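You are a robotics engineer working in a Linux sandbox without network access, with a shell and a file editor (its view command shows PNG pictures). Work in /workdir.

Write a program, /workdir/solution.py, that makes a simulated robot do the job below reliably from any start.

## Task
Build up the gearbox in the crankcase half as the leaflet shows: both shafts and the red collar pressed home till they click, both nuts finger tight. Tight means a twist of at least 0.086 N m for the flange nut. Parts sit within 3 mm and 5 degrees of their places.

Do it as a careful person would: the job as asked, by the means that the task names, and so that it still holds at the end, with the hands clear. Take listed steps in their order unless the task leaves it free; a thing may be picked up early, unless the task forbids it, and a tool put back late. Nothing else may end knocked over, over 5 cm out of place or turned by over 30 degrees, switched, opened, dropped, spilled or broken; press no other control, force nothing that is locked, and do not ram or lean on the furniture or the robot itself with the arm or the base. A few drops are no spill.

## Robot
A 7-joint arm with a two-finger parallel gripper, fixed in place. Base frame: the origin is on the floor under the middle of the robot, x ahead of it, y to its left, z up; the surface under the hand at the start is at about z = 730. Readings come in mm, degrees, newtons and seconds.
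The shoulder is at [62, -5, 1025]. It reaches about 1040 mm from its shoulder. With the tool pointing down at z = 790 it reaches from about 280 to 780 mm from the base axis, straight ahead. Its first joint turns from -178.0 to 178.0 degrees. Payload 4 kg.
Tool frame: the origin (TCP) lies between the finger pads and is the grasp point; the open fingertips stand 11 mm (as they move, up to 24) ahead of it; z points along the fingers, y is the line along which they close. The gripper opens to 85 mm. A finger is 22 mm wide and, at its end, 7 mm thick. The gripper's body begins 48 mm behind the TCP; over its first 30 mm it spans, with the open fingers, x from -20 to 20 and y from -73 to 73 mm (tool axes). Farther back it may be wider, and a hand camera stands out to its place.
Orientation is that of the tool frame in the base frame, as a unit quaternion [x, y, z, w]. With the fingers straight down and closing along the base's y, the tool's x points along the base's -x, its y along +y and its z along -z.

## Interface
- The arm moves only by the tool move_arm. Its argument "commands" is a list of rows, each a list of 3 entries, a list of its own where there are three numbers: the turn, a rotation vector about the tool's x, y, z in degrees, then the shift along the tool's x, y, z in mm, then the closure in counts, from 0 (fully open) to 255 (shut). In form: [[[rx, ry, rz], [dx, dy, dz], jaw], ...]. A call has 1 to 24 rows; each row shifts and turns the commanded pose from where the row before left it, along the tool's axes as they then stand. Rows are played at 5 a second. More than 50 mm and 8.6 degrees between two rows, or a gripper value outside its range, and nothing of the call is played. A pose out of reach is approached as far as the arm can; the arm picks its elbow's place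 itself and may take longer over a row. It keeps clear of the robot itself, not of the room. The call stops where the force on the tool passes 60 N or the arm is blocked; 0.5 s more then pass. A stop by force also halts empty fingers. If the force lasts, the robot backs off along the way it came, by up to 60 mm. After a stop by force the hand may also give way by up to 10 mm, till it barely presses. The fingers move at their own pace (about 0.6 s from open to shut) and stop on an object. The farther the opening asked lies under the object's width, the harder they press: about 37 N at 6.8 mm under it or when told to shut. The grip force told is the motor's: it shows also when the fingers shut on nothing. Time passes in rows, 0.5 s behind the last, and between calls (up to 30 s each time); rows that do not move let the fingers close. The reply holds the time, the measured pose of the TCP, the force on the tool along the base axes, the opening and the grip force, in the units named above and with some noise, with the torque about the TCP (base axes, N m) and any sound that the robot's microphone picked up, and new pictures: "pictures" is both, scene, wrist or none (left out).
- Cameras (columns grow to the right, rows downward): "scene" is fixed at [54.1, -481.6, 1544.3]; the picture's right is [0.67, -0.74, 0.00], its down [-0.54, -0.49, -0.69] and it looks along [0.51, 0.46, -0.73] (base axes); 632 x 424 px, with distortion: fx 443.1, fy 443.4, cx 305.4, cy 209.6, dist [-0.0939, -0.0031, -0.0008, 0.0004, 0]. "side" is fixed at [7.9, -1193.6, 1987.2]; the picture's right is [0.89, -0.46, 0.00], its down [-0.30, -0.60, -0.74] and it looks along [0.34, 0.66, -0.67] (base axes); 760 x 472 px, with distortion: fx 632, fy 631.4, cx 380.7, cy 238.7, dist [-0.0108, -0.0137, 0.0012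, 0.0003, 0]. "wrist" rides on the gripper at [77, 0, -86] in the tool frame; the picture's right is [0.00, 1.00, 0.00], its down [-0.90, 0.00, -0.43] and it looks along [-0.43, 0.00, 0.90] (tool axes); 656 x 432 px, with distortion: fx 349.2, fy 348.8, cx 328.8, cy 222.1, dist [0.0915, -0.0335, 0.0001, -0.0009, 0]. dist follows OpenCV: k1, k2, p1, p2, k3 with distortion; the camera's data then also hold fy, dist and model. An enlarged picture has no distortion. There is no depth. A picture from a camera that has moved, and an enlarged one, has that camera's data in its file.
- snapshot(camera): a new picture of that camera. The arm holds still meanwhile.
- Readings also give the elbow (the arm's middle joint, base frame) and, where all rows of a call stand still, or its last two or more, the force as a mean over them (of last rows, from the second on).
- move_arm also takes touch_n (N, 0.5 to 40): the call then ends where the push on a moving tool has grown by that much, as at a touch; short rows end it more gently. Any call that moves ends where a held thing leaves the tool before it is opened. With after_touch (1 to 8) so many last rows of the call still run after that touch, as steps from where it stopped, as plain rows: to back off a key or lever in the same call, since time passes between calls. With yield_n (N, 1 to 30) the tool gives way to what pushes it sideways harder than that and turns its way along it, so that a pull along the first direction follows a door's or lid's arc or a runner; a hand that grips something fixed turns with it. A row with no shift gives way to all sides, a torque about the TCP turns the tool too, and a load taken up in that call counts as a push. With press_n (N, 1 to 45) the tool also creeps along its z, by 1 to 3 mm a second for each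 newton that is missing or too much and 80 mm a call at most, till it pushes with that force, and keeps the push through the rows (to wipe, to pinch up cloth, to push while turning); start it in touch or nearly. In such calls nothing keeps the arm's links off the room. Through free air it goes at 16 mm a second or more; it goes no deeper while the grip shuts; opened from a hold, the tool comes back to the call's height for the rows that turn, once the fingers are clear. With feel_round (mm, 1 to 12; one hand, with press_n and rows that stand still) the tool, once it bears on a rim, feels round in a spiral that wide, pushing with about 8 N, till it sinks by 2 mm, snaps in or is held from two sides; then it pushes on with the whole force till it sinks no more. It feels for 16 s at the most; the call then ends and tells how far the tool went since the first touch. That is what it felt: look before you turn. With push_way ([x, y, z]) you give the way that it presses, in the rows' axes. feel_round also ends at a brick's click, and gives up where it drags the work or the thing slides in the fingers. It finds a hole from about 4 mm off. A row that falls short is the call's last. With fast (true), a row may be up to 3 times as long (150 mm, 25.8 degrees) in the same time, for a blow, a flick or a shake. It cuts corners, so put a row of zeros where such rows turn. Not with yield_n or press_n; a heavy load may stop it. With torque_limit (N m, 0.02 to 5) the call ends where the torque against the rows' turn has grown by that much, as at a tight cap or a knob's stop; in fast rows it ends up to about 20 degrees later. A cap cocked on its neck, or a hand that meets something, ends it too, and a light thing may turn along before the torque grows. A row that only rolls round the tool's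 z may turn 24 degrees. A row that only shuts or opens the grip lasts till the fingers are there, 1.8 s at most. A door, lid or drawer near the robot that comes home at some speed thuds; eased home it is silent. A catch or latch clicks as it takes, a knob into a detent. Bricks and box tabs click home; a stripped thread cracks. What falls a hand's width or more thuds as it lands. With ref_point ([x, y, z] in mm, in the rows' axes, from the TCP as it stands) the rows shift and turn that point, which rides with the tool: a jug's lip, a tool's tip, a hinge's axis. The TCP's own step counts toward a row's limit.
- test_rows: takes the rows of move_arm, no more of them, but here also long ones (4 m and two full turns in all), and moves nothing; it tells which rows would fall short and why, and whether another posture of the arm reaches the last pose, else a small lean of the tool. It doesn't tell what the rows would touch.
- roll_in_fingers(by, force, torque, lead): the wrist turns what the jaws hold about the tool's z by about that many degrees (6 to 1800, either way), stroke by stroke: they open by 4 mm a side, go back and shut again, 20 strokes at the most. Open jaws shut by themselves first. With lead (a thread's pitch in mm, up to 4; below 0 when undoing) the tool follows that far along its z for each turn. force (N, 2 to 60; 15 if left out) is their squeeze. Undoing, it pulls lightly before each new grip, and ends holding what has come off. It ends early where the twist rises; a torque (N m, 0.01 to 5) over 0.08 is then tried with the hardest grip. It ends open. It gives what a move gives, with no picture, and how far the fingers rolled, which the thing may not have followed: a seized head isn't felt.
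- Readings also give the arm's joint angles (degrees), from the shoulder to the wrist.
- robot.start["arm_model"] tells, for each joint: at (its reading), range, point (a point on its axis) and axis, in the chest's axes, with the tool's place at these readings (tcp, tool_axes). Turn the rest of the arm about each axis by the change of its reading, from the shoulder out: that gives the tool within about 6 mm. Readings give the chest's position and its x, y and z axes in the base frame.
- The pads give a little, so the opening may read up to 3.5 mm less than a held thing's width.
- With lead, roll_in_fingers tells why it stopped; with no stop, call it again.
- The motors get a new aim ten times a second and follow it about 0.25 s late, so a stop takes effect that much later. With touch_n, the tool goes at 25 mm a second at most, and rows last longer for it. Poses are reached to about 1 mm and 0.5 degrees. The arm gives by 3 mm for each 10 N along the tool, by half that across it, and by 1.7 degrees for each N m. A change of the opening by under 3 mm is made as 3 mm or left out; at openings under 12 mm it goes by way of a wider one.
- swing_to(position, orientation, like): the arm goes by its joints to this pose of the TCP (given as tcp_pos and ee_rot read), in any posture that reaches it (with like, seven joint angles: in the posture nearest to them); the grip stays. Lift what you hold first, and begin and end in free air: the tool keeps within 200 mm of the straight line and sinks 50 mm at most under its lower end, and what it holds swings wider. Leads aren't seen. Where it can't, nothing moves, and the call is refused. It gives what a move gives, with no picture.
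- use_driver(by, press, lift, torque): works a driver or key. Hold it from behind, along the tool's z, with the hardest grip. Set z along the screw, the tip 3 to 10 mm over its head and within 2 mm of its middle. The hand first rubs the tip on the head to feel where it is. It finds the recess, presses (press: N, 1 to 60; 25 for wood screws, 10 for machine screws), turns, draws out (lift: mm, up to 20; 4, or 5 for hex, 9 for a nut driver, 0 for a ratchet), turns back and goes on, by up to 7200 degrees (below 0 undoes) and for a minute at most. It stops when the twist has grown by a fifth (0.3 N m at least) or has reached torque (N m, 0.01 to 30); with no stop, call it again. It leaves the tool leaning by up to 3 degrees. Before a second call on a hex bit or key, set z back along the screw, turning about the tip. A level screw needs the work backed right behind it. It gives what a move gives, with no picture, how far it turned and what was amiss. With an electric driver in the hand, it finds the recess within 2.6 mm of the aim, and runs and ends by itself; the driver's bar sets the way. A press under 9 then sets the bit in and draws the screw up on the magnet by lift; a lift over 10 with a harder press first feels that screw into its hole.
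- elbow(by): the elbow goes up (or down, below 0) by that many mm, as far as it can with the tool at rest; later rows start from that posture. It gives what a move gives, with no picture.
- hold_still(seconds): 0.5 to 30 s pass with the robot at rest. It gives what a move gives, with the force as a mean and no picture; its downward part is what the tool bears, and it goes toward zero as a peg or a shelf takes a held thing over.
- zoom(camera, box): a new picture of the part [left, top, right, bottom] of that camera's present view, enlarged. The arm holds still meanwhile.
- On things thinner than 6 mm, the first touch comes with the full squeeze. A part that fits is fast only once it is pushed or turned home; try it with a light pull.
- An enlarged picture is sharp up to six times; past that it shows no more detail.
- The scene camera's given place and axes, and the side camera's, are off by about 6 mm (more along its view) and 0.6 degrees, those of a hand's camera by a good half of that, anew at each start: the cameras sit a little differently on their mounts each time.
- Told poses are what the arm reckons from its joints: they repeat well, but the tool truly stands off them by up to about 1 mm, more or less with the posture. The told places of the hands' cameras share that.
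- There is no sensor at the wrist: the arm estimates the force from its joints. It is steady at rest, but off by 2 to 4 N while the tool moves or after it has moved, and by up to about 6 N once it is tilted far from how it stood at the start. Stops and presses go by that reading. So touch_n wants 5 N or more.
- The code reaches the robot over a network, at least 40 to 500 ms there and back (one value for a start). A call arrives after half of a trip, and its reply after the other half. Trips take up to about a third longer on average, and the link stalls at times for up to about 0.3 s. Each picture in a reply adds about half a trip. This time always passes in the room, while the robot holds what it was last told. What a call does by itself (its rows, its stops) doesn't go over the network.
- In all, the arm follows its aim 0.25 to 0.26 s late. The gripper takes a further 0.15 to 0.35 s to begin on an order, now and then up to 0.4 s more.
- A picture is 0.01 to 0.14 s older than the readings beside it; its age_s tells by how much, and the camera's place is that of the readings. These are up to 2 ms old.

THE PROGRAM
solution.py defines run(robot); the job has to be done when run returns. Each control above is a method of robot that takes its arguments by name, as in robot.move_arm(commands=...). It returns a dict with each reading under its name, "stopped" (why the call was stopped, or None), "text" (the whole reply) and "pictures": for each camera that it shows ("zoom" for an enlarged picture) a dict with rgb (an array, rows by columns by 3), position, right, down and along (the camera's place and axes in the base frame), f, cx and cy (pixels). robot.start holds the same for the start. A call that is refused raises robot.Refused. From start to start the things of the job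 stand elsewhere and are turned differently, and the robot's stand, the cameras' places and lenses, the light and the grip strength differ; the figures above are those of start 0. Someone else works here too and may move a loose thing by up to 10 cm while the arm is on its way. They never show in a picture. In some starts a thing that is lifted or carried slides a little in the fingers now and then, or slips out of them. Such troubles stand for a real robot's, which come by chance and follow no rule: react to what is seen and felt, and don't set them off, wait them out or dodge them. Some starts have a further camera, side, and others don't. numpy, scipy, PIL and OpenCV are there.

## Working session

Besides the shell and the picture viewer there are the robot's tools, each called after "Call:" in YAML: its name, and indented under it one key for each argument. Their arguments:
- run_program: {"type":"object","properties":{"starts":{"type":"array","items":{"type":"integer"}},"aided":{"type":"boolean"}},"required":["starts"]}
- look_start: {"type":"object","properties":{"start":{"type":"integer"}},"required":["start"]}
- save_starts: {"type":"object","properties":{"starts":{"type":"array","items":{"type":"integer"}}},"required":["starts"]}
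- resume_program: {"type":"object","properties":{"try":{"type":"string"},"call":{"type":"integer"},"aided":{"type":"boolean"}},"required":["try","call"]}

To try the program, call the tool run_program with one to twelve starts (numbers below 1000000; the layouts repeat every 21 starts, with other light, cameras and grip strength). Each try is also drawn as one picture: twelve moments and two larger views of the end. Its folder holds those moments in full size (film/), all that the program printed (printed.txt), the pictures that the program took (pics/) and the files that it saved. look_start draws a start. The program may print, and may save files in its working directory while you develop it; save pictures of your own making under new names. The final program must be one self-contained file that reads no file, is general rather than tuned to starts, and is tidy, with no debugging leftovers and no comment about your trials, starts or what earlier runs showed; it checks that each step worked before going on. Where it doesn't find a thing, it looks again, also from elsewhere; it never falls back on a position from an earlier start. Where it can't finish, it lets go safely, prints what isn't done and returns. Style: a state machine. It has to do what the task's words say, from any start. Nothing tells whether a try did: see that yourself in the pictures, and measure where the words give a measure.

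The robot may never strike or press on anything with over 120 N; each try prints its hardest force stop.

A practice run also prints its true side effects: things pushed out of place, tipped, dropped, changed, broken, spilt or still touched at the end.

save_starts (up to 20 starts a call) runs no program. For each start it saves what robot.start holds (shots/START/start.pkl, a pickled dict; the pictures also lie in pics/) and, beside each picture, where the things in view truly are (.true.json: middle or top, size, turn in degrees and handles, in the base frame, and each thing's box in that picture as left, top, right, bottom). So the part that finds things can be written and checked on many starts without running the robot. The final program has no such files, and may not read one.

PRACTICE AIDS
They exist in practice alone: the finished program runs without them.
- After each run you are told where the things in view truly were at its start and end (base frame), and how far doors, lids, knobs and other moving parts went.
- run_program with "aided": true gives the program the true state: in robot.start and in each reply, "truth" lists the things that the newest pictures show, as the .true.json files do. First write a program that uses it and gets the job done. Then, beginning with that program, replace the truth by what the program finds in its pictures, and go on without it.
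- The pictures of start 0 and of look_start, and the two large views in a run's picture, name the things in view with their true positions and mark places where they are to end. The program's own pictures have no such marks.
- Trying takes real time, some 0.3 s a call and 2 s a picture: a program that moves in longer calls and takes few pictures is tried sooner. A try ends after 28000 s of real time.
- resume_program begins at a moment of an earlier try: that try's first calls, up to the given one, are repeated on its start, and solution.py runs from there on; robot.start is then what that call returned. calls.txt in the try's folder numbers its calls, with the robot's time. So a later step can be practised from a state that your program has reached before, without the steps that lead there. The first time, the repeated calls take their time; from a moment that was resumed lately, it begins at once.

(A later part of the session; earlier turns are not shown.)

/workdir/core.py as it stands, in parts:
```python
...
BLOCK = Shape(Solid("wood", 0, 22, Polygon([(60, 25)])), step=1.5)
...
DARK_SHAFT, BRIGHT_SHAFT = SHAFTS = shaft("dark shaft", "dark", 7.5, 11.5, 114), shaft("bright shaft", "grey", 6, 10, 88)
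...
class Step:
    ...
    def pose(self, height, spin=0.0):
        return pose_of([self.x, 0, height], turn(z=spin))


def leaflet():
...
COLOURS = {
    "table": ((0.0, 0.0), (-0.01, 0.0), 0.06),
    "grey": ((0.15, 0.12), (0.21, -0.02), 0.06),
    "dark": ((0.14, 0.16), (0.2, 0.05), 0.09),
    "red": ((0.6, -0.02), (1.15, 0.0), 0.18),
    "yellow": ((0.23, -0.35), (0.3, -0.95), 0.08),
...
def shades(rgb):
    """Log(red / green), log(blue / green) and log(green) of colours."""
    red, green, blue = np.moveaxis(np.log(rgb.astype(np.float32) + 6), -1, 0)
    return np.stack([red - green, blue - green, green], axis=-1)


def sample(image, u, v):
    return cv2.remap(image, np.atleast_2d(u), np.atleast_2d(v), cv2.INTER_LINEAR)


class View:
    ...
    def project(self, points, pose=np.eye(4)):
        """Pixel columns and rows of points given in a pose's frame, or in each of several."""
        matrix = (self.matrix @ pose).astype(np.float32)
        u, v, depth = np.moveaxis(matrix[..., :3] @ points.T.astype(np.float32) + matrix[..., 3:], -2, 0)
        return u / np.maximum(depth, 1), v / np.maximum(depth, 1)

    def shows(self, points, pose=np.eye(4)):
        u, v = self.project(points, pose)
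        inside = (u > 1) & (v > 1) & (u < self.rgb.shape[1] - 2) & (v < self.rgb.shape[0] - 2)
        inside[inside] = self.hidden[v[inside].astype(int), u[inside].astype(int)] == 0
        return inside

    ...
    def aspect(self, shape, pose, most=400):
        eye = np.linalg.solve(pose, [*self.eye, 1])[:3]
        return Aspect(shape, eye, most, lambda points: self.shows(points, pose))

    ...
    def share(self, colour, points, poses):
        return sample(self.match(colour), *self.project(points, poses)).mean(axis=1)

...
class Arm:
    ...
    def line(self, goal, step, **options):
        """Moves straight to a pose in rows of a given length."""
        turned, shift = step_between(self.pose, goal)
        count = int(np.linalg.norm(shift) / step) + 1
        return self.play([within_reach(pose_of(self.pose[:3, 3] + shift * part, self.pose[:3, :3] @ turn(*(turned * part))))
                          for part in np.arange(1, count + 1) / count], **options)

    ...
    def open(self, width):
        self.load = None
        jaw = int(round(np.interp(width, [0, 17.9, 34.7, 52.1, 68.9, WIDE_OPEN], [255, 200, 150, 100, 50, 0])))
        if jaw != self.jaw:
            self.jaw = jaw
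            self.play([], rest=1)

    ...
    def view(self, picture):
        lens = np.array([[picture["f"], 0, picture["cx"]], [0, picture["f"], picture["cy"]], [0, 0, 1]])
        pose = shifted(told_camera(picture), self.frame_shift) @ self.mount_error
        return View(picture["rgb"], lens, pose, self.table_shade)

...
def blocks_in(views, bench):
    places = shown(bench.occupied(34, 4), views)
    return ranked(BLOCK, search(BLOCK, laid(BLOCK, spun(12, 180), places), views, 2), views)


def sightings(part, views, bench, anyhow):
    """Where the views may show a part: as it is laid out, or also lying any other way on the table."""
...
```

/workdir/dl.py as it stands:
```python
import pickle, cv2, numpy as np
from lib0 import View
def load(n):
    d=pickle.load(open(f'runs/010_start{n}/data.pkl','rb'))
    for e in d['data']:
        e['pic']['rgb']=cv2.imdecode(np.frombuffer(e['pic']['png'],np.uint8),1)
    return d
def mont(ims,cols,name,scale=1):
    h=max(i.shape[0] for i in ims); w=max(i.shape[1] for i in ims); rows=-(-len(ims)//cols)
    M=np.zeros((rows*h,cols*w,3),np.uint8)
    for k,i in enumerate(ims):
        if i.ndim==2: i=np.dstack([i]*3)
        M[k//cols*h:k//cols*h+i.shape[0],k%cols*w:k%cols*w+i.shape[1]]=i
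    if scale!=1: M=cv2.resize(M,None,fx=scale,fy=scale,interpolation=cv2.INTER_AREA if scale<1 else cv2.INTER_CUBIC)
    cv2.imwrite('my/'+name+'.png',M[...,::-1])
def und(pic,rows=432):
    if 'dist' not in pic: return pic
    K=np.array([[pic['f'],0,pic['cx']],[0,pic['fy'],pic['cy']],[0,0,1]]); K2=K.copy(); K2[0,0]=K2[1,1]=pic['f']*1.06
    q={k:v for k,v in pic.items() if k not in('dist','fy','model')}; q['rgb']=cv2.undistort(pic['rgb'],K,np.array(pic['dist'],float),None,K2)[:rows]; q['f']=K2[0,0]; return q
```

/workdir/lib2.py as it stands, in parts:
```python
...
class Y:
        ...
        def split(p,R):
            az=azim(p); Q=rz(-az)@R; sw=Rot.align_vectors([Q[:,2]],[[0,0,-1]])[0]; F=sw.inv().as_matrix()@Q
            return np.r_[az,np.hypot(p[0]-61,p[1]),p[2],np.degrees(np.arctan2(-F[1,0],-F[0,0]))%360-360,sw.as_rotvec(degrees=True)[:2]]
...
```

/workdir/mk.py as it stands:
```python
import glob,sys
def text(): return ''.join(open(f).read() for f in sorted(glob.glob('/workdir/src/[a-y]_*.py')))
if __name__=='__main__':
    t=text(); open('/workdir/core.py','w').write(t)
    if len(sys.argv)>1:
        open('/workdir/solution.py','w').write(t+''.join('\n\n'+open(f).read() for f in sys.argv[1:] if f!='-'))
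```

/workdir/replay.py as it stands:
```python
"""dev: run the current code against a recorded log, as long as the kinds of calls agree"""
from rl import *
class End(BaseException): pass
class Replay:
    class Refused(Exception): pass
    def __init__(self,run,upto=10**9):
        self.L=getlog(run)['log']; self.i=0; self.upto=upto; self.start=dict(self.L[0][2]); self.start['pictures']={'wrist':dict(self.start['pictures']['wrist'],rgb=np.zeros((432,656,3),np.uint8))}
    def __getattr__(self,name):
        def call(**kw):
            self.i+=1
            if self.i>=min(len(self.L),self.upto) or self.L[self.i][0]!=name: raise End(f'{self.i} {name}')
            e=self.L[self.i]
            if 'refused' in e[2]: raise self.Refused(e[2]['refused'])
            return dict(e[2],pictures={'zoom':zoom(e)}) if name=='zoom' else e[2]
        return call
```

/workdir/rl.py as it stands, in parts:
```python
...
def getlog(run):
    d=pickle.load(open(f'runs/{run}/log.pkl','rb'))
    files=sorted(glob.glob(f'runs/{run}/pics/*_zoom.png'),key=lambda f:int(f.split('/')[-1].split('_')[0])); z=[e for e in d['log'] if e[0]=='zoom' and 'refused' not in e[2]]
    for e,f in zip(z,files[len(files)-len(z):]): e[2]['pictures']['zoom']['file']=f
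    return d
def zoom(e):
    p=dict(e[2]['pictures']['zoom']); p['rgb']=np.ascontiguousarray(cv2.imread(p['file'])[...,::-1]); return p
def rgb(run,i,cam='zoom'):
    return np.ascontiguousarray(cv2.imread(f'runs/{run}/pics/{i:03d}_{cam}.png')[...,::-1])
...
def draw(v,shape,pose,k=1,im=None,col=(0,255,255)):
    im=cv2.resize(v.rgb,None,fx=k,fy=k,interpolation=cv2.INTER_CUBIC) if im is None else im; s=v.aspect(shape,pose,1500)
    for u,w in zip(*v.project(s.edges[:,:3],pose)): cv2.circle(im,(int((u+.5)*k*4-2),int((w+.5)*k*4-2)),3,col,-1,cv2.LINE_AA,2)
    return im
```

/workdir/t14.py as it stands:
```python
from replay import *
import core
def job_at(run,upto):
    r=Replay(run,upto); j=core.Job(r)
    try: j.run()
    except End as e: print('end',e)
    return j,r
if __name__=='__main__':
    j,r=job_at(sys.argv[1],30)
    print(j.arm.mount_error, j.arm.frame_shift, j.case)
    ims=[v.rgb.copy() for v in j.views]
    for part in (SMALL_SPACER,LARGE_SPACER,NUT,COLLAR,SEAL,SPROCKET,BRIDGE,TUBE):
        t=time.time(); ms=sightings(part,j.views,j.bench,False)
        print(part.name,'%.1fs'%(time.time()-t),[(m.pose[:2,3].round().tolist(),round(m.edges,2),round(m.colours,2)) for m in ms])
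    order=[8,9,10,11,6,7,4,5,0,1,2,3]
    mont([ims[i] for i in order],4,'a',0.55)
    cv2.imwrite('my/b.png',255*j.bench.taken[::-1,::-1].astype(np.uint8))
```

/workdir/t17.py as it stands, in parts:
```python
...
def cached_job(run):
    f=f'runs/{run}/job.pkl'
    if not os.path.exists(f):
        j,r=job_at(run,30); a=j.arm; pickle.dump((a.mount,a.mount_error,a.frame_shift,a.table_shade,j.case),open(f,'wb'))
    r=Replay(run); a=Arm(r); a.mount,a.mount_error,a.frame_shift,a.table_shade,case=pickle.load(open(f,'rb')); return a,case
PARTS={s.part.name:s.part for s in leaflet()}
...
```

View /workdir/my/a.png

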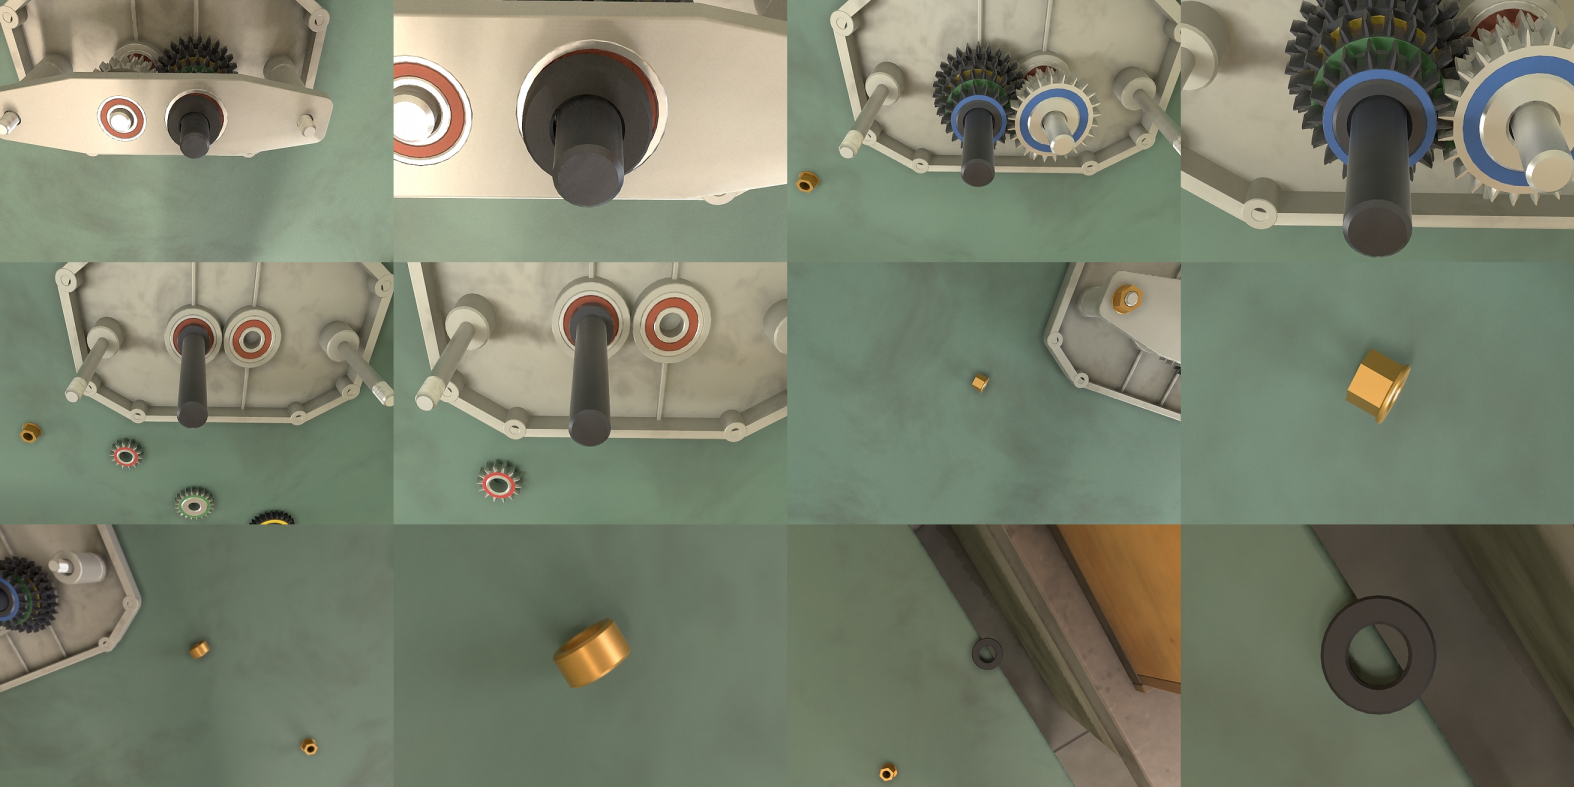

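```bash
cd /workdir && python3 - <<'E'
import pickle,glob,time
for f in sorted(glob.glob('runs/01[567]*/log.pkl')):
    d=pickle.load(open(f,'rb')); n=[x for x in d['notes'] if x[1]=='state']; L=d['log']
    z=sum(e[0]=='zoom' for e in L); rows=sum(len(e[1].get('commands',[])) for e in L)
    print(f.split('/')[1],time.strftime('%H:%M',time.gmtime(n[0][4])),time.strftime('%H:%M',time.gmtime(n[-1][4])),len(L),'calls',z,'pics',rows,'rows', 'sim',int([e[2]['time_s'] for e in L if 'time_s' in e[2]][-1]))
d=pickle.load(open('runs/017_start8/log.pkl','rb')); n=[x for x in d['notes'] if x[1]=='state']
import collections; T=collections.Counter(); S=collections.Counter()
L=d['log']
def st(i):
    while 'time_s' not in L[i][2]: i-=1
    return L[i][2]['time_s']
for a,b in zip(n,n[1:]): T[a[2]]+=b[4]-a[4]; S[a[2]]+=st(b[0])-st(a[0])
print({k:(int(v),int(S[k])) for k,v in T.items()})
E
python3 - <<'E'
from rl import *
mont([rgb('017_start16',0,'scene'),zoom(getlog('017_start16')['log'][488])['rgb'][:424,:632]],2,'a',1.2)
E
```

```text
015_start1 03:26 03:48 519 calls 133 pics 2506 rows sim 1131
015_start10 03:26 03:45 585 calls 209 pics 2600 rows sim 910
015_start12 03:27 03:46 614 calls 226 pics 2778 rows sim 960
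015_start3 03:26 03:48 634 calls 227 pics 2805 rows sim 1054
015_start5 03:27 04:06 638 calls 164 pics 2785 rows sim 1607
015_start7 03:26 03:34 249 calls 130 pics 1003 rows sim 379
016_start11 04:45 05:21 831 calls 385 pics 4509 rows sim 1496
016_start2 04:44 05:23 819 calls 369 pics 4458 rows sim 1731
016_start4 04:44 05:42 1508 calls 699 pics 7811 rows sim 2560
016_start6 04:44 05:25 928 calls 409 pics 4805 rows sim 1706
016_start7 04:44 05:16 682 calls 314 pics 3717 rows sim 1209
016_start9 04:45 05:29 1016 calls 445 pics 5622 rows sim 2016
017_start1 05:51 07:23 707 calls 190 pics 3103 rows sim 2132
017_start13 05:52 07:26 836 calls 264 pics 3830 rows sim 2350
017_start15 05:51 07:18 659 calls 167 pics 2794 rows sim 1844
017_start16 05:52 07:04 776 calls 311 pics 3341 rows sim 1716
017_start17 05:51 07:24 1137 calls 508 pics 5621 rows sim 2458
017_start19 05:52 07:23 1083 calls 491 pics 5709 rows sim 2478
017_start3 05:51 07:19 832 calls 244 pics 4030 rows sim 2155
017_start4 05:52 06:56 545 calls 135 pics 2832 rows sim 1348
017_start7 05:52 07:14 899 calls 411 pics 4277 rows sim 2003
017_start8 05:52 07:16 634 calls 166 pics 2703 rows sim 1856
{'start': (6, 8), 'survey': (58, 43), 'find_case': (11, 0), 'calibrate': (25, 20), 'find': (214, 148), 'pick': (393, 366), 'carry': (2004, 187), 'thread': (823, 392), 'check': (353, 202), 'press': (68, 55), 'next': (0, 0), 'tighten': (1036, 422)}
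```

View /workdir/my/a.png

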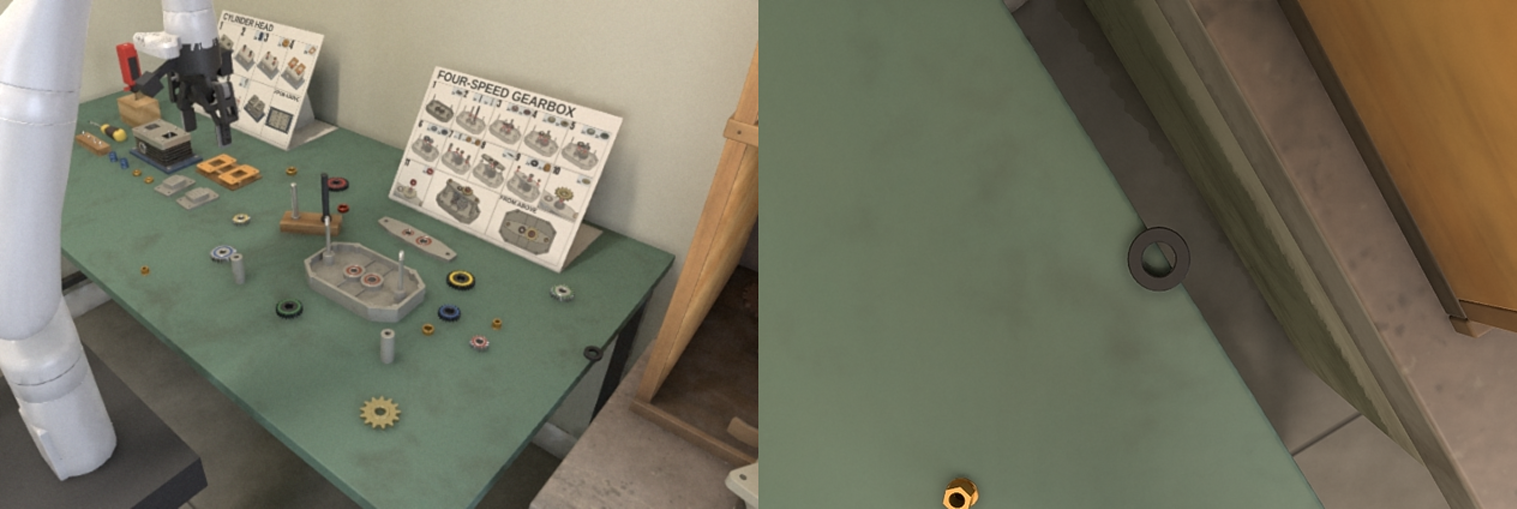

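```bash
cd /workdir && python3 mk.py && cat > t24.py <<'E'
"""dev: colour statistics of parts at check time (pose known from the case fit)"""
from t17 import *
import collections
rows=collections.defaultdict(list)
runs=[f.split('/')[1] for f in sorted(glob.glob('runs/01[567]*/log.pkl'))]
for run in runs:
    d=getlog(run); L=d['log']
    a,case=cached_job(run); st=None; done=0; steps=leaflet()
    for n in d['notes']:
        if n[1]=='state':
            st=n[2]; done+=st=='next'
        if n[1]=='fit' and n[2]=='case' and n[3]>0.8 and st in('check','carry'): case=n[6]
        if n[1]=='level' and (n[3] is not None or (run,n[0]) in(('017_start17',464),('017_start19',551),('017_start19',148))):
            s=steps[done]; v=a.view(zoom(L[n[0]])); pose=case@s.pose(s.seat+(n[3] or 0)); asp=v.aspect(s.part.shape,pose)
            sh=shades(cv2.GaussianBlur(v.rgb,(0,0),0.6))-v.table_shade
            for c,p in asp.patches.items(): rows[run,c].append((s.part.name,sample(sh,*v.project(p,pose))[0],v.share(c,p,pose[None])[0]))
        if n[1]=='fit' and st=='find' and n[3]>1.0 and n[2] in PARTS:
            part=PARTS[n[2]]; v=a.view(zoom(L[n[0]])); pose=n[6]; asp=v.aspect(part.shape,pose)
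            sh=shades(cv2.GaussianBlur(v.rgb,(0,0),0.6))-v.table_shade
            for c,p in asp.patches.items(): rows[run,c].append((part.name,sample(sh,*v.project(p,pose))[0],v.share(c,p,pose[None])[0]))
    rows[run,'shade']=a.table_shade
pickle.dump(dict(rows),open('my/colstat.pkl','wb'))
E
time python3 t24.py >/dev/null; python3 - <<'E'
import pickle,numpy as np
np.set_printoptions(suppress=True,precision=2,linewidth=200)
R=pickle.load(open('/workdir/my/colstat.pkl','rb'))
runs=sorted({r for r,c in R})
for c in ('dark','grey'):
  print(c)
  for r in runs:
    e=R.get((r,c),[]); 
    if not e: continue
    x=np.vstack([s for _,s,_ in e]); w=min(e,key=lambda t:t[2])
    print(r[4:].ljust(8),R[r,'shade'],'p10',np.percentile(x,10,axis=0),'p50',np.median(x,axis=0),'p90',np.percentile(x,90,axis=0),'worst %.2f'%w[2],w[0][:12],np.median(w[1],axis=0))
E
```

```text
dark
start1   [-0.09 -0.21  4.64] p10 [ 0.15  0.03 -1.09] p50 [ 0.17  0.13 -0.55] p90 [ 0.23  0.17 -0.27] worst 0.91 red ringed d [ 0.18  0.13 -0.66]
start10  [-0.1  -0.16  4.88] p10 [ 0.15  0.06 -0.97] p50 [ 0.16  0.14 -0.31] p90 [ 0.19  0.15 -0.07] worst 0.83 green ringed [ 0.16  0.14 -0.03]
start12  [-0.12 -0.12  4.74] p10 [ 0.14  0.09 -0.69] p50 [ 0.18  0.13 -0.49] p90 [ 0.2   0.19 -0.16] worst 0.92 yellow ringe [ 0.17  0.14 -0.53]
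start3   [-0.16 -0.15  4.92] p10 [ 0.15  0.1  -0.9 ] p50 [ 0.17  0.14 -0.36] p90 [ 0.19  0.16 -0.13] worst 0.91 red ringed d [ 0.17  0.14 -0.38]
start5   [-0.11 -0.19  4.91] p10 [ 0.14  0.05 -0.94] p50 [ 0.15  0.15 -0.43] p90 [ 0.2   0.17 -0.16] worst 0.91 red ringed d [ 0.15  0.15 -0.39]
start7   [-0.14 -0.16  4.87] p10 [ 0.15  0.06 -0.86] p50 [ 0.18  0.1  -0.62] p90 [ 0.22  0.17 -0.21] worst 0.99 dark shaft [ 0.2   0.09 -0.6 ]
start11  [-0.15 -0.16  4.76] p10 [ 0.15  0.09 -0.88] p50 [ 0.17  0.13 -0.4 ] p90 [ 0.19  0.15 -0.08] worst 0.90 red ringed d [ 0.17  0.14 -0.47]
start2   [-0.06 -0.22  4.73] p10 [ 0.14  0.05 -0.98] p50 [ 0.16  0.15 -0.21] p90 [ 0.22  0.17 -0.04] worst 0.86 red ringed d [ 0.15  0.16 -0.04]
start4   [-0.1  -0.17  4.79] p10 [ 0.15  0.07 -0.96] p50 [ 0.16  0.13 -0.42] p90 [ 0.19  0.14 -0.19] worst 0.88 red ringed d [ 0.17  0.13 -0.47]
start6   [-0.15 -0.16  4.92] p10 [ 0.15  0.05 -0.92] p50 [ 0.16  0.14 -0.23] p90 [0.19 0.15 0.02] worst 0.72 yellow ringe [ 0.16  0.14 -0.05]
start7   [-0.14 -0.16  4.87] p10 [ 0.15  0.06 -0.86] p50 [ 0.18  0.12 -0.57] p90 [ 0.23  0.17 -0.13] worst 0.94 red ringed d [ 0.2   0.11 -0.65]
start9   [-0.11 -0.18  4.84] p10 [ 0.15  0.06 -0.95] p50 [ 0.16  0.15 -0.14] p90 [0.21 0.16 0.06] worst 0.73 red ringed d [ 0.16  0.15 -0.1 ]
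start1   [-0.09 -0.21  4.64] p10 [ 0.15  0.03 -1.01] p50 [ 0.18  0.12 -0.58] p90 [ 0.22  0.16 -0.24] worst 0.90 red ringed d [ 0.19  0.12 -0.65]
start13  [-0.1  -0.21  4.87] p10 [ 0.14  0.02 -1.02] p50 [ 0.15  0.13 -0.42] p90 [0.21 0.16 0.21] worst 0.39 red ringed d [0.15 0.16 0.15]
start15  [-0.12 -0.16  4.93] p10 [ 0.15  0.08 -0.98] p50 [ 0.17  0.14 -0.53] p90 [ 0.19  0.15 -0.16] worst 0.90 red ringed d [ 0.17  0.14 -0.51]
start16  [-0.09 -0.19  4.91] p10 [ 0.15  0.07 -0.97] p50 [ 0.17  0.1  -0.71] p90 [ 0.19  0.14 -0.31] worst 0.91 red ringed d [ 0.16  0.14 -0.6 ]
start17  [-0.1  -0.18  5.01] p10 [ 0.15  0.06 -1.  ] p50 [ 0.17  0.13 -0.5 ] p90 [ 0.19  0.14 -0.2 ] worst 0.91 red ringed d [ 0.17  0.13 -0.66]
start19  [-0.15 -0.17  4.95] p10 [ 0.15  0.03 -0.85] p50 [ 0.17  0.13 -0.58] p90 [ 0.23  0.16 -0.08] worst 0.83 yellow ringe [ 0.2   0.07 -0.63]
start3   [-0.16 -0.15  4.92] p10 [ 0.16  0.07 -0.88] p50 [ 0.17  0.14 -0.45] p90 [ 0.19  0.15 -0.2 ] worst 0.93 red ringed d [ 0.17  0.14 -0.45]
start4   [-0.1  -0.17  4.79] p10 [ 0.15  0.06 -1.  ] p50 [ 0.16  0.13 -0.44] p90 [ 0.19  0.15 -0.11] worst 0.90 green ringed [ 0.16  0.13 -0.03]
start7   [-0.14 -0.16  4.87] p10 [ 0.14  0.05 -0.8 ] p50 [ 0.16  0.15 -0.39] p90 [ 0.22  0.17 -0.04] worst 0.89 yellow ringe [ 0.21  0.06 -0.61]
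start8   [-0.1  -0.18  4.88] p10 [ 0.16  0.05 -0.95] p50 [ 0.17  0.14 -0.5 ] p90 [ 0.21  0.15 -0.1 ] worst 0.91 yellow ringe [ 0.18  0.13 -0.65]
grey
start1   [-0.09 -0.21  4.64] p10 [0.16 0.   0.04] p50 [0.18 0.04 0.23] p90 [0.2  0.09 0.6 ] worst 0.91 yellow ringe [0.19 0.01 0.14]
start10  [-0.1  -0.16  4.88] p10 [0.11 0.   0.02] p50 [0.17 0.05 0.43] p90 [0.19 0.16 0.68] worst 0.93 red ringed b [ 0.19  0.01 -0.02]
start12  [-0.12 -0.12  4.74] p10 [0.12 0.02 0.11] p50 [0.19 0.04 0.33] p90 [0.21 0.13 0.68] worst 0.87 red ringed b [0.14 0.13 0.69]
start3   [-0.16 -0.15  4.92] p10 [0.17 0.01 0.08] p50 [0.18 0.06 0.33] p90 [0.2  0.14 0.6 ] worst 0.90 red ringed b [0.2  0.05 0.15]
start5   [-0.11 -0.19  4.91] p10 [ 0.11 -0.   -0.04] p50 [0.18 0.05 0.3 ] p90 [0.21 0.18 0.65] worst 0.89 green ringed [0.13 0.08 0.35]
start7   [-0.14 -0.16  4.87] p10 [0.14 0.   0.19] p50 [0.16 0.09 0.63] p90 [0.19 0.14 0.69] worst 1.00 bright shaft [0.16 0.09 0.63]
start11  [-0.15 -0.16  4.76] p10 [ 0.13 -0.   -0.02] p50 [0.18 0.07 0.41] p90 [0.21 0.16 0.79] worst 0.90 red ringed b [0.2  0.04 0.1 ]
start2   [-0.06 -0.22  4.73] p10 [ 0.11 -0.02 -0.06] p50 [0.17 0.09 0.56] p90 [0.21 0.19 0.71] worst 0.86 yellow ringe [0.11 0.18 0.67]
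start4   [-0.1  -0.17  4.79] p10 [0.11 0.01 0.03] p50 [0.17 0.06 0.52] p90 [0.2  0.14 0.75] worst 0.87 red ringed b [0.18 0.07 0.42]
start6   [-0.15 -0.16  4.92] p10 [ 0.14 -0.01  0.01] p50 [0.15 0.09 0.56] p90 [0.2  0.16 0.64] worst 0.91 red ringed b [0.19 0.03 0.13]
start7   [-0.14 -0.16  4.87] p10 [ 0.13 -0.    0.1 ] p50 [0.18 0.05 0.27] p90 [0.23 0.17 0.68] worst 0.96 red ringed b [0.21 0.01 0.13]
start9   [-0.11 -0.18  4.84] p10 [0.11 0.   0.02] p50 [0.17 0.04 0.29] p90 [0.21 0.17 0.71] worst 0.88 red ringed b [0.19 0.04 0.21]
start1   [-0.09 -0.21  4.64] p10 [0.16 0.01 0.07] p50 [0.18 0.04 0.27] p90 [0.2  0.1  0.58] worst 0.90 red ringed b [0.21 0.03 0.02]
start13  [-0.1  -0.21  4.87] p10 [ 0.1  -0.01  0.01] p50 [0.17 0.04 0.37] p90 [0.19 0.21 0.7 ] worst 0.85 yellow ringe [0.1 0.2 0.7]
start15  [-0.12 -0.16  4.93] p10 [ 0.12 -0.01 -0.07] p50 [0.18 0.04 0.29] p90 [0.21 0.15 0.62] worst 0.90 red ringed b [0.22 0.01 0.09]
start16  [-0.09 -0.19  4.91] p10 [ 0.09  0.02 -0.02] p50 [0.17 0.06 0.39] p90 [0.19 0.18 0.65] worst 0.86 red ringed b [0.1  0.17 0.57]
start17  [-0.1  -0.18  5.01] p10 [ 0.1   0.01 -0.01] p50 [0.17 0.06 0.33] p90 [0.19 0.18 0.55] worst 0.88 red ringed b [0.11 0.16 0.51]
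start19  [-0.15 -0.17  4.95] p10 [ 0.15 -0.02 -0.01] p50 [0.18 0.04 0.29] p90 [0.24 0.17 0.62] worst 0.84 red ringed b [0.2  0.04 0.24]
start3   [-0.16 -0.15  4.92] p10 [0.17 0.01 0.11] p50 [0.18 0.05 0.28] p90 [0.2  0.13 0.59] worst 0.91 red ringed b [0.21 0.04 0.11]
start4   [-0.1  -0.17  4.79] p10 [0.11 0.01 0.03] p50 [0.18 0.06 0.39] p90 [0.2  0.15 0.76] worst 0.91 red ringed b [0.2  0.02 0.05]
start7   [-0.14 -0.16  4.87] p10 [ 0.14 -0.01  0.07] p50 [0.18 0.05 0.37] p90 [0.23 0.15 0.69] worst 0.86 red ringed b [0.21 0.02 0.13]
start8   [-0.1  -0.18  4.88] p10 [ 0.11 -0.   -0.02] p50 [0.18 0.05 0.35] p90 [0.2  0.18 0.65] worst 0.86 yellow ringe [0.11 0.18 0.65]
real	2m47.136s
user	2m33.401s
sys	0m8.964s
```

```bash
cd /workdir && cat > t25.py <<'E'
from t17 import *
run='016_start4'; d=getlog(run); L=d['log']; a,case=cached_job(run)
for n in d['notes']:
    if n[1]=='fit' and n[2]=='case' and n[3]>0.8 and n[0]<1100: case=n[6]
for n in d['notes']:
    if n[1]=='fit' and n[0] in(1126,1315) : print(n[0],n[2],round(n[3],2),(np.linalg.inv(case)@n[6])[:3,[2,3]].T.ravel())
# rectified pictures of the case at several heights, from the calibration views
ims=[]
vs=[a.view(zoom(L[i])) for i in range(1091,1126) if L[i][0]=='zoom' and L[i][1]['box']==[125,0,530,270]][:3]
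vs=[a.view(zoom(L[i])) for i in range(19,30) if L[i][0]=='zoom']
X,Y=np.meshgrid(np.arange(-110,110,.25),np.arange(70,-70,-.25))
for z in (8,14,17):
    P=np.stack([X,Y,X*0+z],-1).reshape(-1,3); o=[]
    for v in (vs[1],vs[3],vs[2]):
        u,w=v.project(P,case); o.append(cv2.remap(cv2.cvtColor(v.rgb,cv2.COLOR_RGB2GRAY),u.reshape(X.shape),w.reshape(X.shape),cv2.INTER_LINEAR))
    ims.append(np.dstack(o))
mont(ims,2,'a',0.9)
E
python3 t25.py
```

```text
1126 blue ringed dark gear 1.32 [ -0.02   0.04   1.    61.22 -31.23  14.48]
1126 blue ringed bright gear 0.48 [ -0.04   0.07   1.    62.92 -30.61  13.71]
1315 blue ringed dark gear 1.39 [  0.03  -0.03   1.    60.82 -30.42  14.21]
1315 blue ringed bright gear 0.51 [  0.12  -0.09   0.99  59.64 -31.31  13.14]
```

View /workdir/my/a.png

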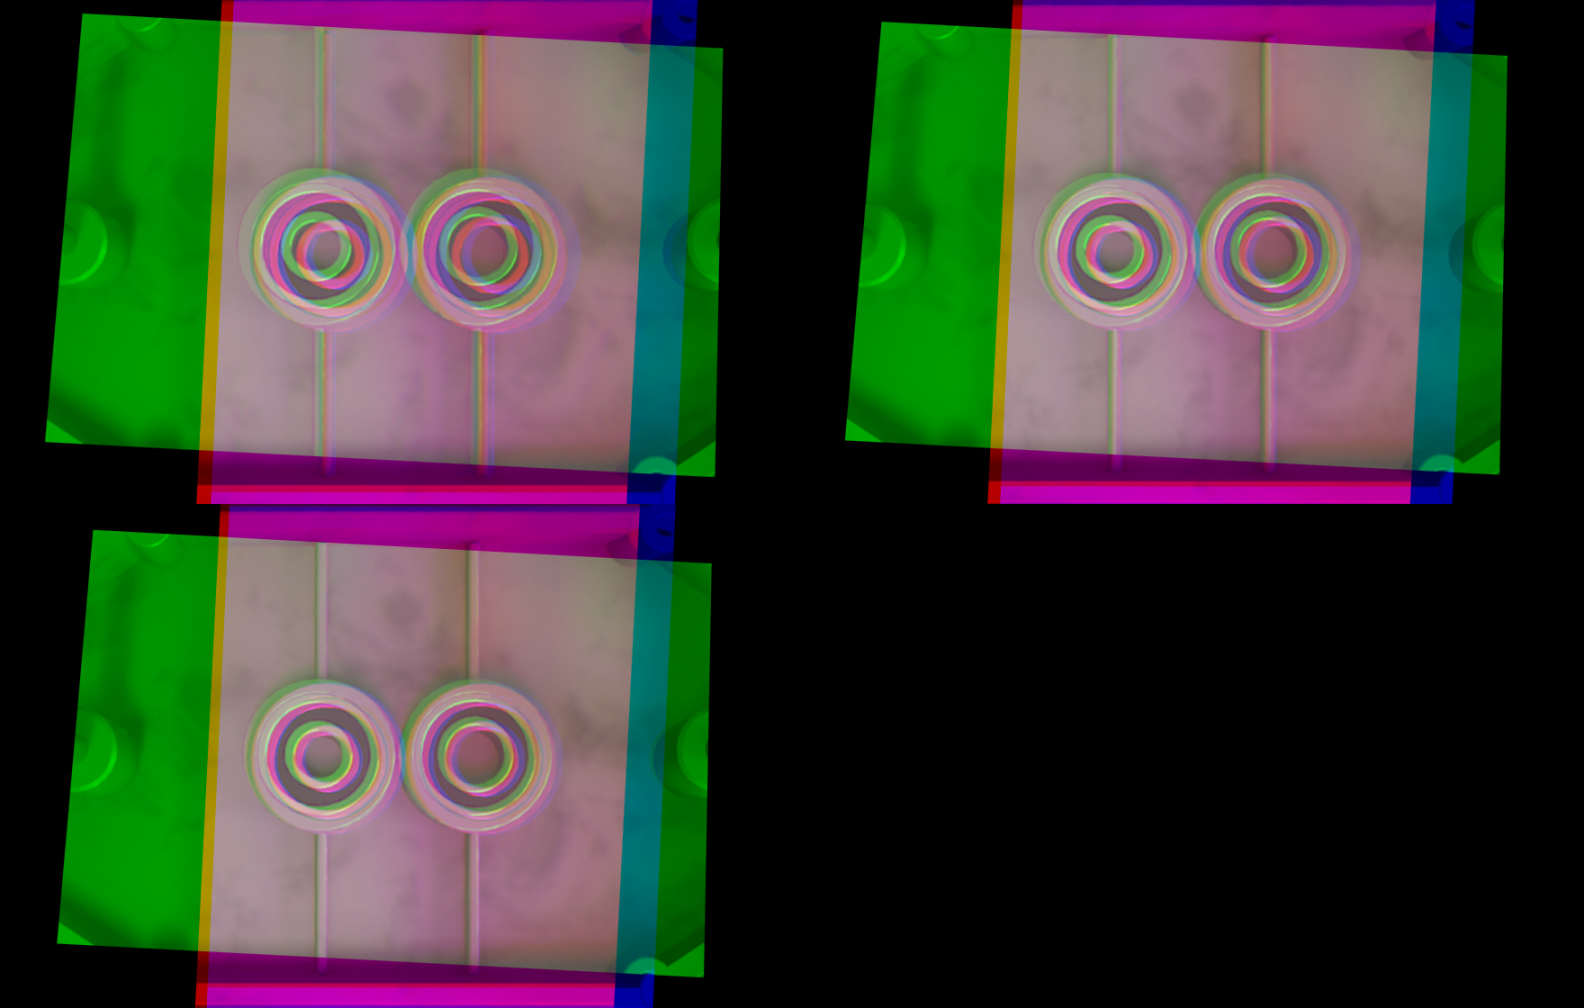

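```bash
cd /workdir && cat > t26.py <<'E'
from t14 import *
ims=[]
for run in ('017_start7','017_start19'):
    j,r=job_at(run,30)
    print([(m.pose[:2,3].round(),round(m.edges,2),round(m.colours,2)) for m in blocks_in(j.views,j.bench)])
    print([(m.pose[:2,3].round(),round(m.edges,2),round(m.colours,2)) for m in sightings(DARK_SHAFT,j.views,j.bench,False)])
    b=blocks_in(j.views,j.bench)[0].pose
    vs=sorted(j.views,key=lambda v:-v.shows(BLOCK.body,b).mean())[:2]
    for v in vs: ims.append(draw(v,BLOCK,b))
    ims.append(cv2.cvtColor(cv2.resize(255*j.bench.taken[::-1,::-1].astype(np.uint8),(656,437)),cv2.COLOR_GRAY2RGB))
L=getlog('017_start13')['log']; ims+= [zoom(L[i])['rgb'] for i in range(658,671) if L[i][0]=='zoom'][:3]
L=getlog('017_start1')['log']; ims+= [zoom(L[i])['rgb'] for i in (434,483,507)]
mont(ims,3,'a',0.7)
E
python3 t26.py; python3 sm.py 017_start13 658 671 -f | cut -c1-900;python3 sm.py 017_start13 788 799 -f | cut -c1-900
```

```text
end 30 move_arm
[(array([704., 265.]), np.float32(0.86), np.float32(0.67)), (array([714., 297.]), np.float32(0.57), np.float32(0.73))]
[]
end 30 move_arm
[(array([716., 310.]), np.float32(0.94), np.float32(0.71)), (array([735., 329.]), np.float32(0.57), np.float32(0.69))]
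[]
 level=-0.75
front sprocket t1921: NEXT@658
red collar t1921: FIND@658 (red collar 0.30 0.41 0.4 d4.0) (red collar 0.23 0.44 0.5 d0.1) (red collar 0.32 0.32 0.3 d0.4) (red collar 0.27 0.44 0.2 d0.2) (red collar 0.28 0.47 0.4 d4.4) (red collar 0.22 0.44 0.5 d0.3) SURVEY@670

red collar t2240: FIND_CASE@788 FIND@788 (red collar 1.24 0.48 0.9 d0.3) (red collar 0.44 0.23 0.9 d0.9) (red collar 1.24 0.42 0.9 d0.2) (red collar 0.45 0.20 0.9 d0.7) (red collar 1.24 0.50 0.9 d0.3) (red ringed bri 0.73 0.06 1.0 d0.5) PICK@799
```

View /workdir/my/a.png

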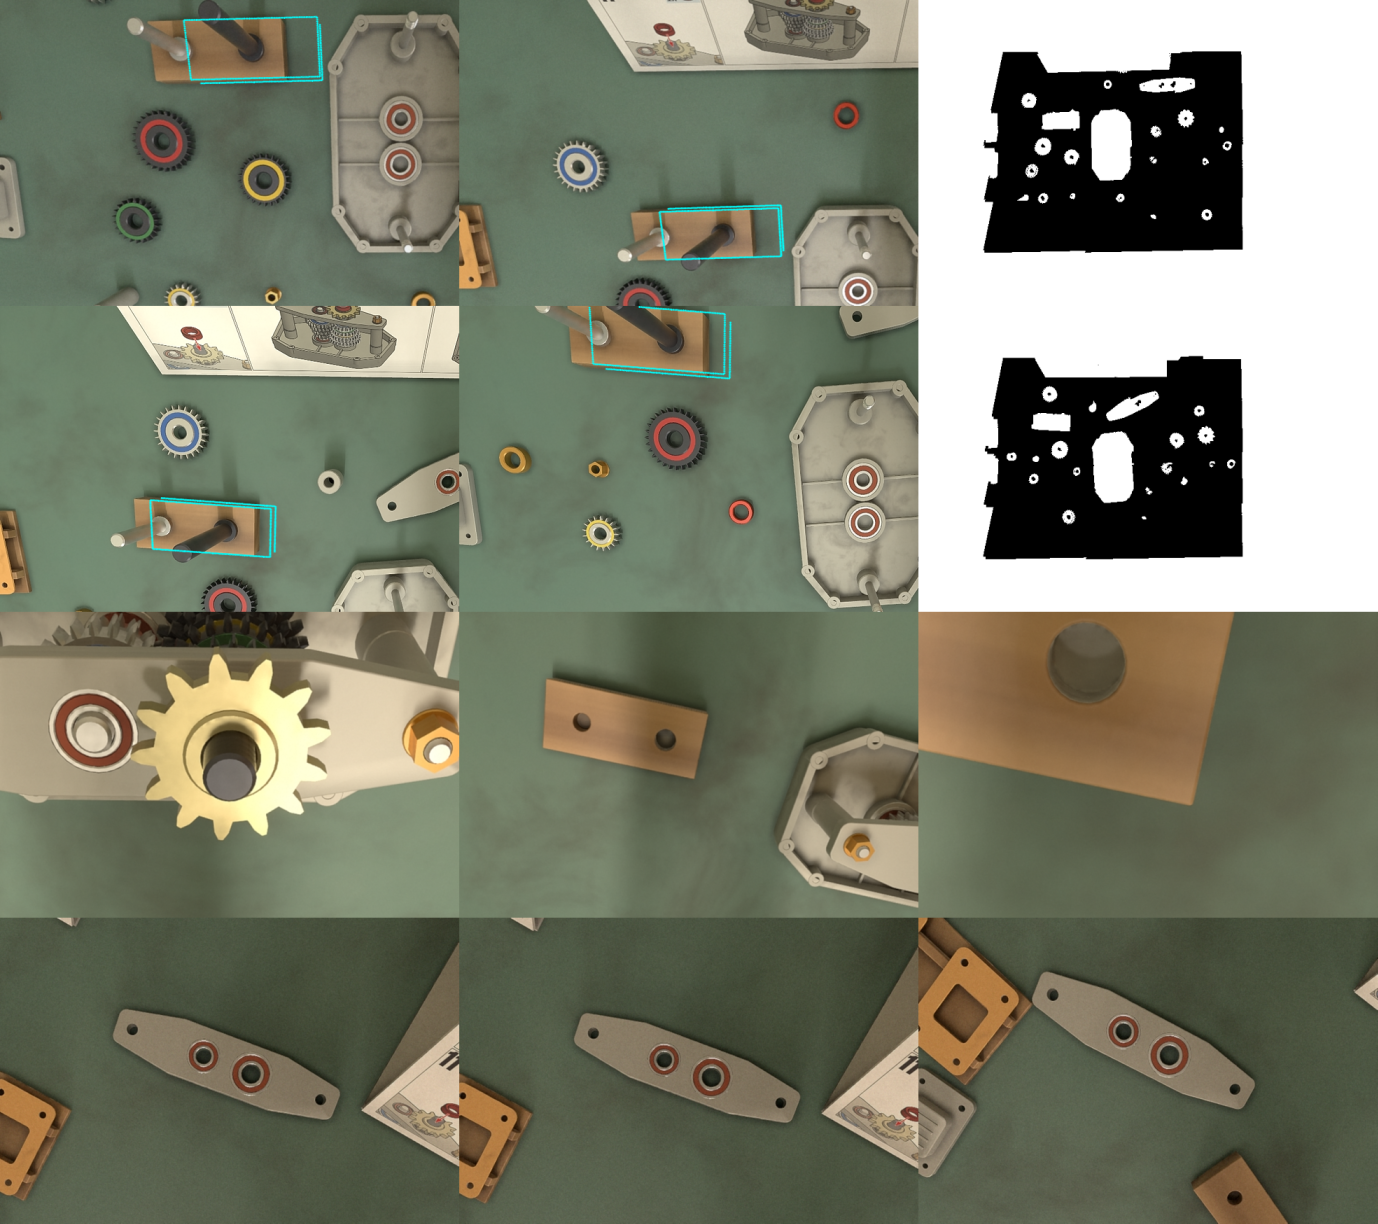

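```bash
cd /workdir && cat > t27.py <<'E'
from rl import *
R=pickle.load(open('my/colstat.pkl','rb'))
runs=sorted({r for r,c in R})
def plot(c,ix,iy,xr,yr):
    im=np.full((380,380,3),255,np.uint8)
    x=np.vstack([s for r in runs for _,s,_ in R.get((r,c),[])])
    def px(a,b): return int((a-xr[0])/(xr[1]-xr[0])*380),int((yr[1]-b)/(yr[1]-yr[0])*380)
    for g in np.arange(-2,2,.2):
        cv2.line(im,px(g,-3),px(g,3),(220,220,220) if abs(g)>.01 else (0,0,0)); cv2.line(im,px(-3,g),px(3,g),(220,220,220) if abs(g)>.01 else (0,0,0))
    for p in x[np.random.permutation(len(x))[:9000]]:
        t=np.clip((p[2]+0.8)/1.6,0,1); cv2.circle(im,px(p[ix],p[iy]),1,(int(255*t),0,int(255*(1-t))),-1)
    a,b,w=COLOURS[c]; cv2.line(im,px(*a),px(*b),(0,200,0),2)
    for e in (a,b): cv2.circle(im,px(*e),int(w/(xr[1]-xr[0])*380),(0,200,0),1)
    cv2.putText(im,c,(5,20),0,.7,(0,0,0),2); return im
ims=[plot('red',0,1,(-.2,1.6),(-.9,.9)),plot('yellow',0,1,(-.6,1.2),(-1.4,.4)),plot('bronze',0,1,(-.6,1.2),(-1.4,.4)),plot('brass',0,1,(-.4,.8),(-.8,.4)),plot('green',0,1,(-.8,.4),(-.8,.4)),plot('blue',0,1,(-.7,.5),(-.3,.9)),plot('dark',0,1,(-.2,.6),(-.4,.4)),plot('grey',0,1,(-.2,.6),(-.4,.4))]
mont(ims,4,'a',1)
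for c in ('red','yellow','bronze','brass','green','blue'):
    e=sorted([(sh,r[2:],n[:14],np.median(s,axis=0)) for r in runs for n,s,sh in R.get((r,c),[])],key=lambda t:t[0])[:4]
    print(c,'; '.join('%.2f %s %s %s'%x for x in e))
E
python3 t27.py
```

```text
red 0.32 5_start1 bearing bridge [0.19 0.02 0.13]; 0.32 7_start1 bearing bridge [0.19 0.02 0.15]; 0.33 5_start1 bearing bridge [0.2  0.02 0.13]; 0.33 7_start1 bearing bridge [0.19 0.02 0.22]
yellow 0.71 7_start1 yellow ringed  [ 0.32 -0.68  0.34]; 0.71 7_start1 yellow ringed  [ 0.32 -0.68  0.27]; 0.72 7_start8 yellow ringed  [ 0.3  -0.53  0.36]; 0.73 5_start1 yellow ringed  [ 0.32 -0.68  0.27]
bronze 0.54 7_start1 small spacer [ 0.41 -0.44  0.12]; 0.57 5_start1 small spacer [ 0.42 -0.52  0.05]; 0.58 7_start17 small spacer [ 0.42 -0.47  0.04]; 0.59 7_start15 small spacer [ 0.43 -0.46  0.1 ]
brass 0.79 7_start8 front sprocket [ 0.11 -0.04  0.58]; 0.87 7_start15 front sprocket [ 0.13 -0.15  0.57]; 0.91 7_start8 front sprocket [ 0.14 -0.14  0.58]; 0.91 7_start13 front sprocket [ 0.22 -0.18  0.53]
green 0.76 7_start19 green ringed d [-0.24 -0.3  -0.03]; 0.78 7_start8 green ringed b [-0.17 -0.27 -0.12]; 0.79 7_start7 green ringed d [-0.21 -0.27 -0.15]; 0.80 7_start19 green ringed b [-0.24 -0.32 -0.11]
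blue 0.76 7_start19 blue ringed da [-0.1   0.47 -0.25]; 0.77 5_start3 blue ringed da [-0.07  0.49 -0.33]; 0.77 5_start1 blue ringed da [-0.04  0.45 -0.36]; 0.77 5_start1 blue ringed da [-0.04  0.44 -0.35]
```

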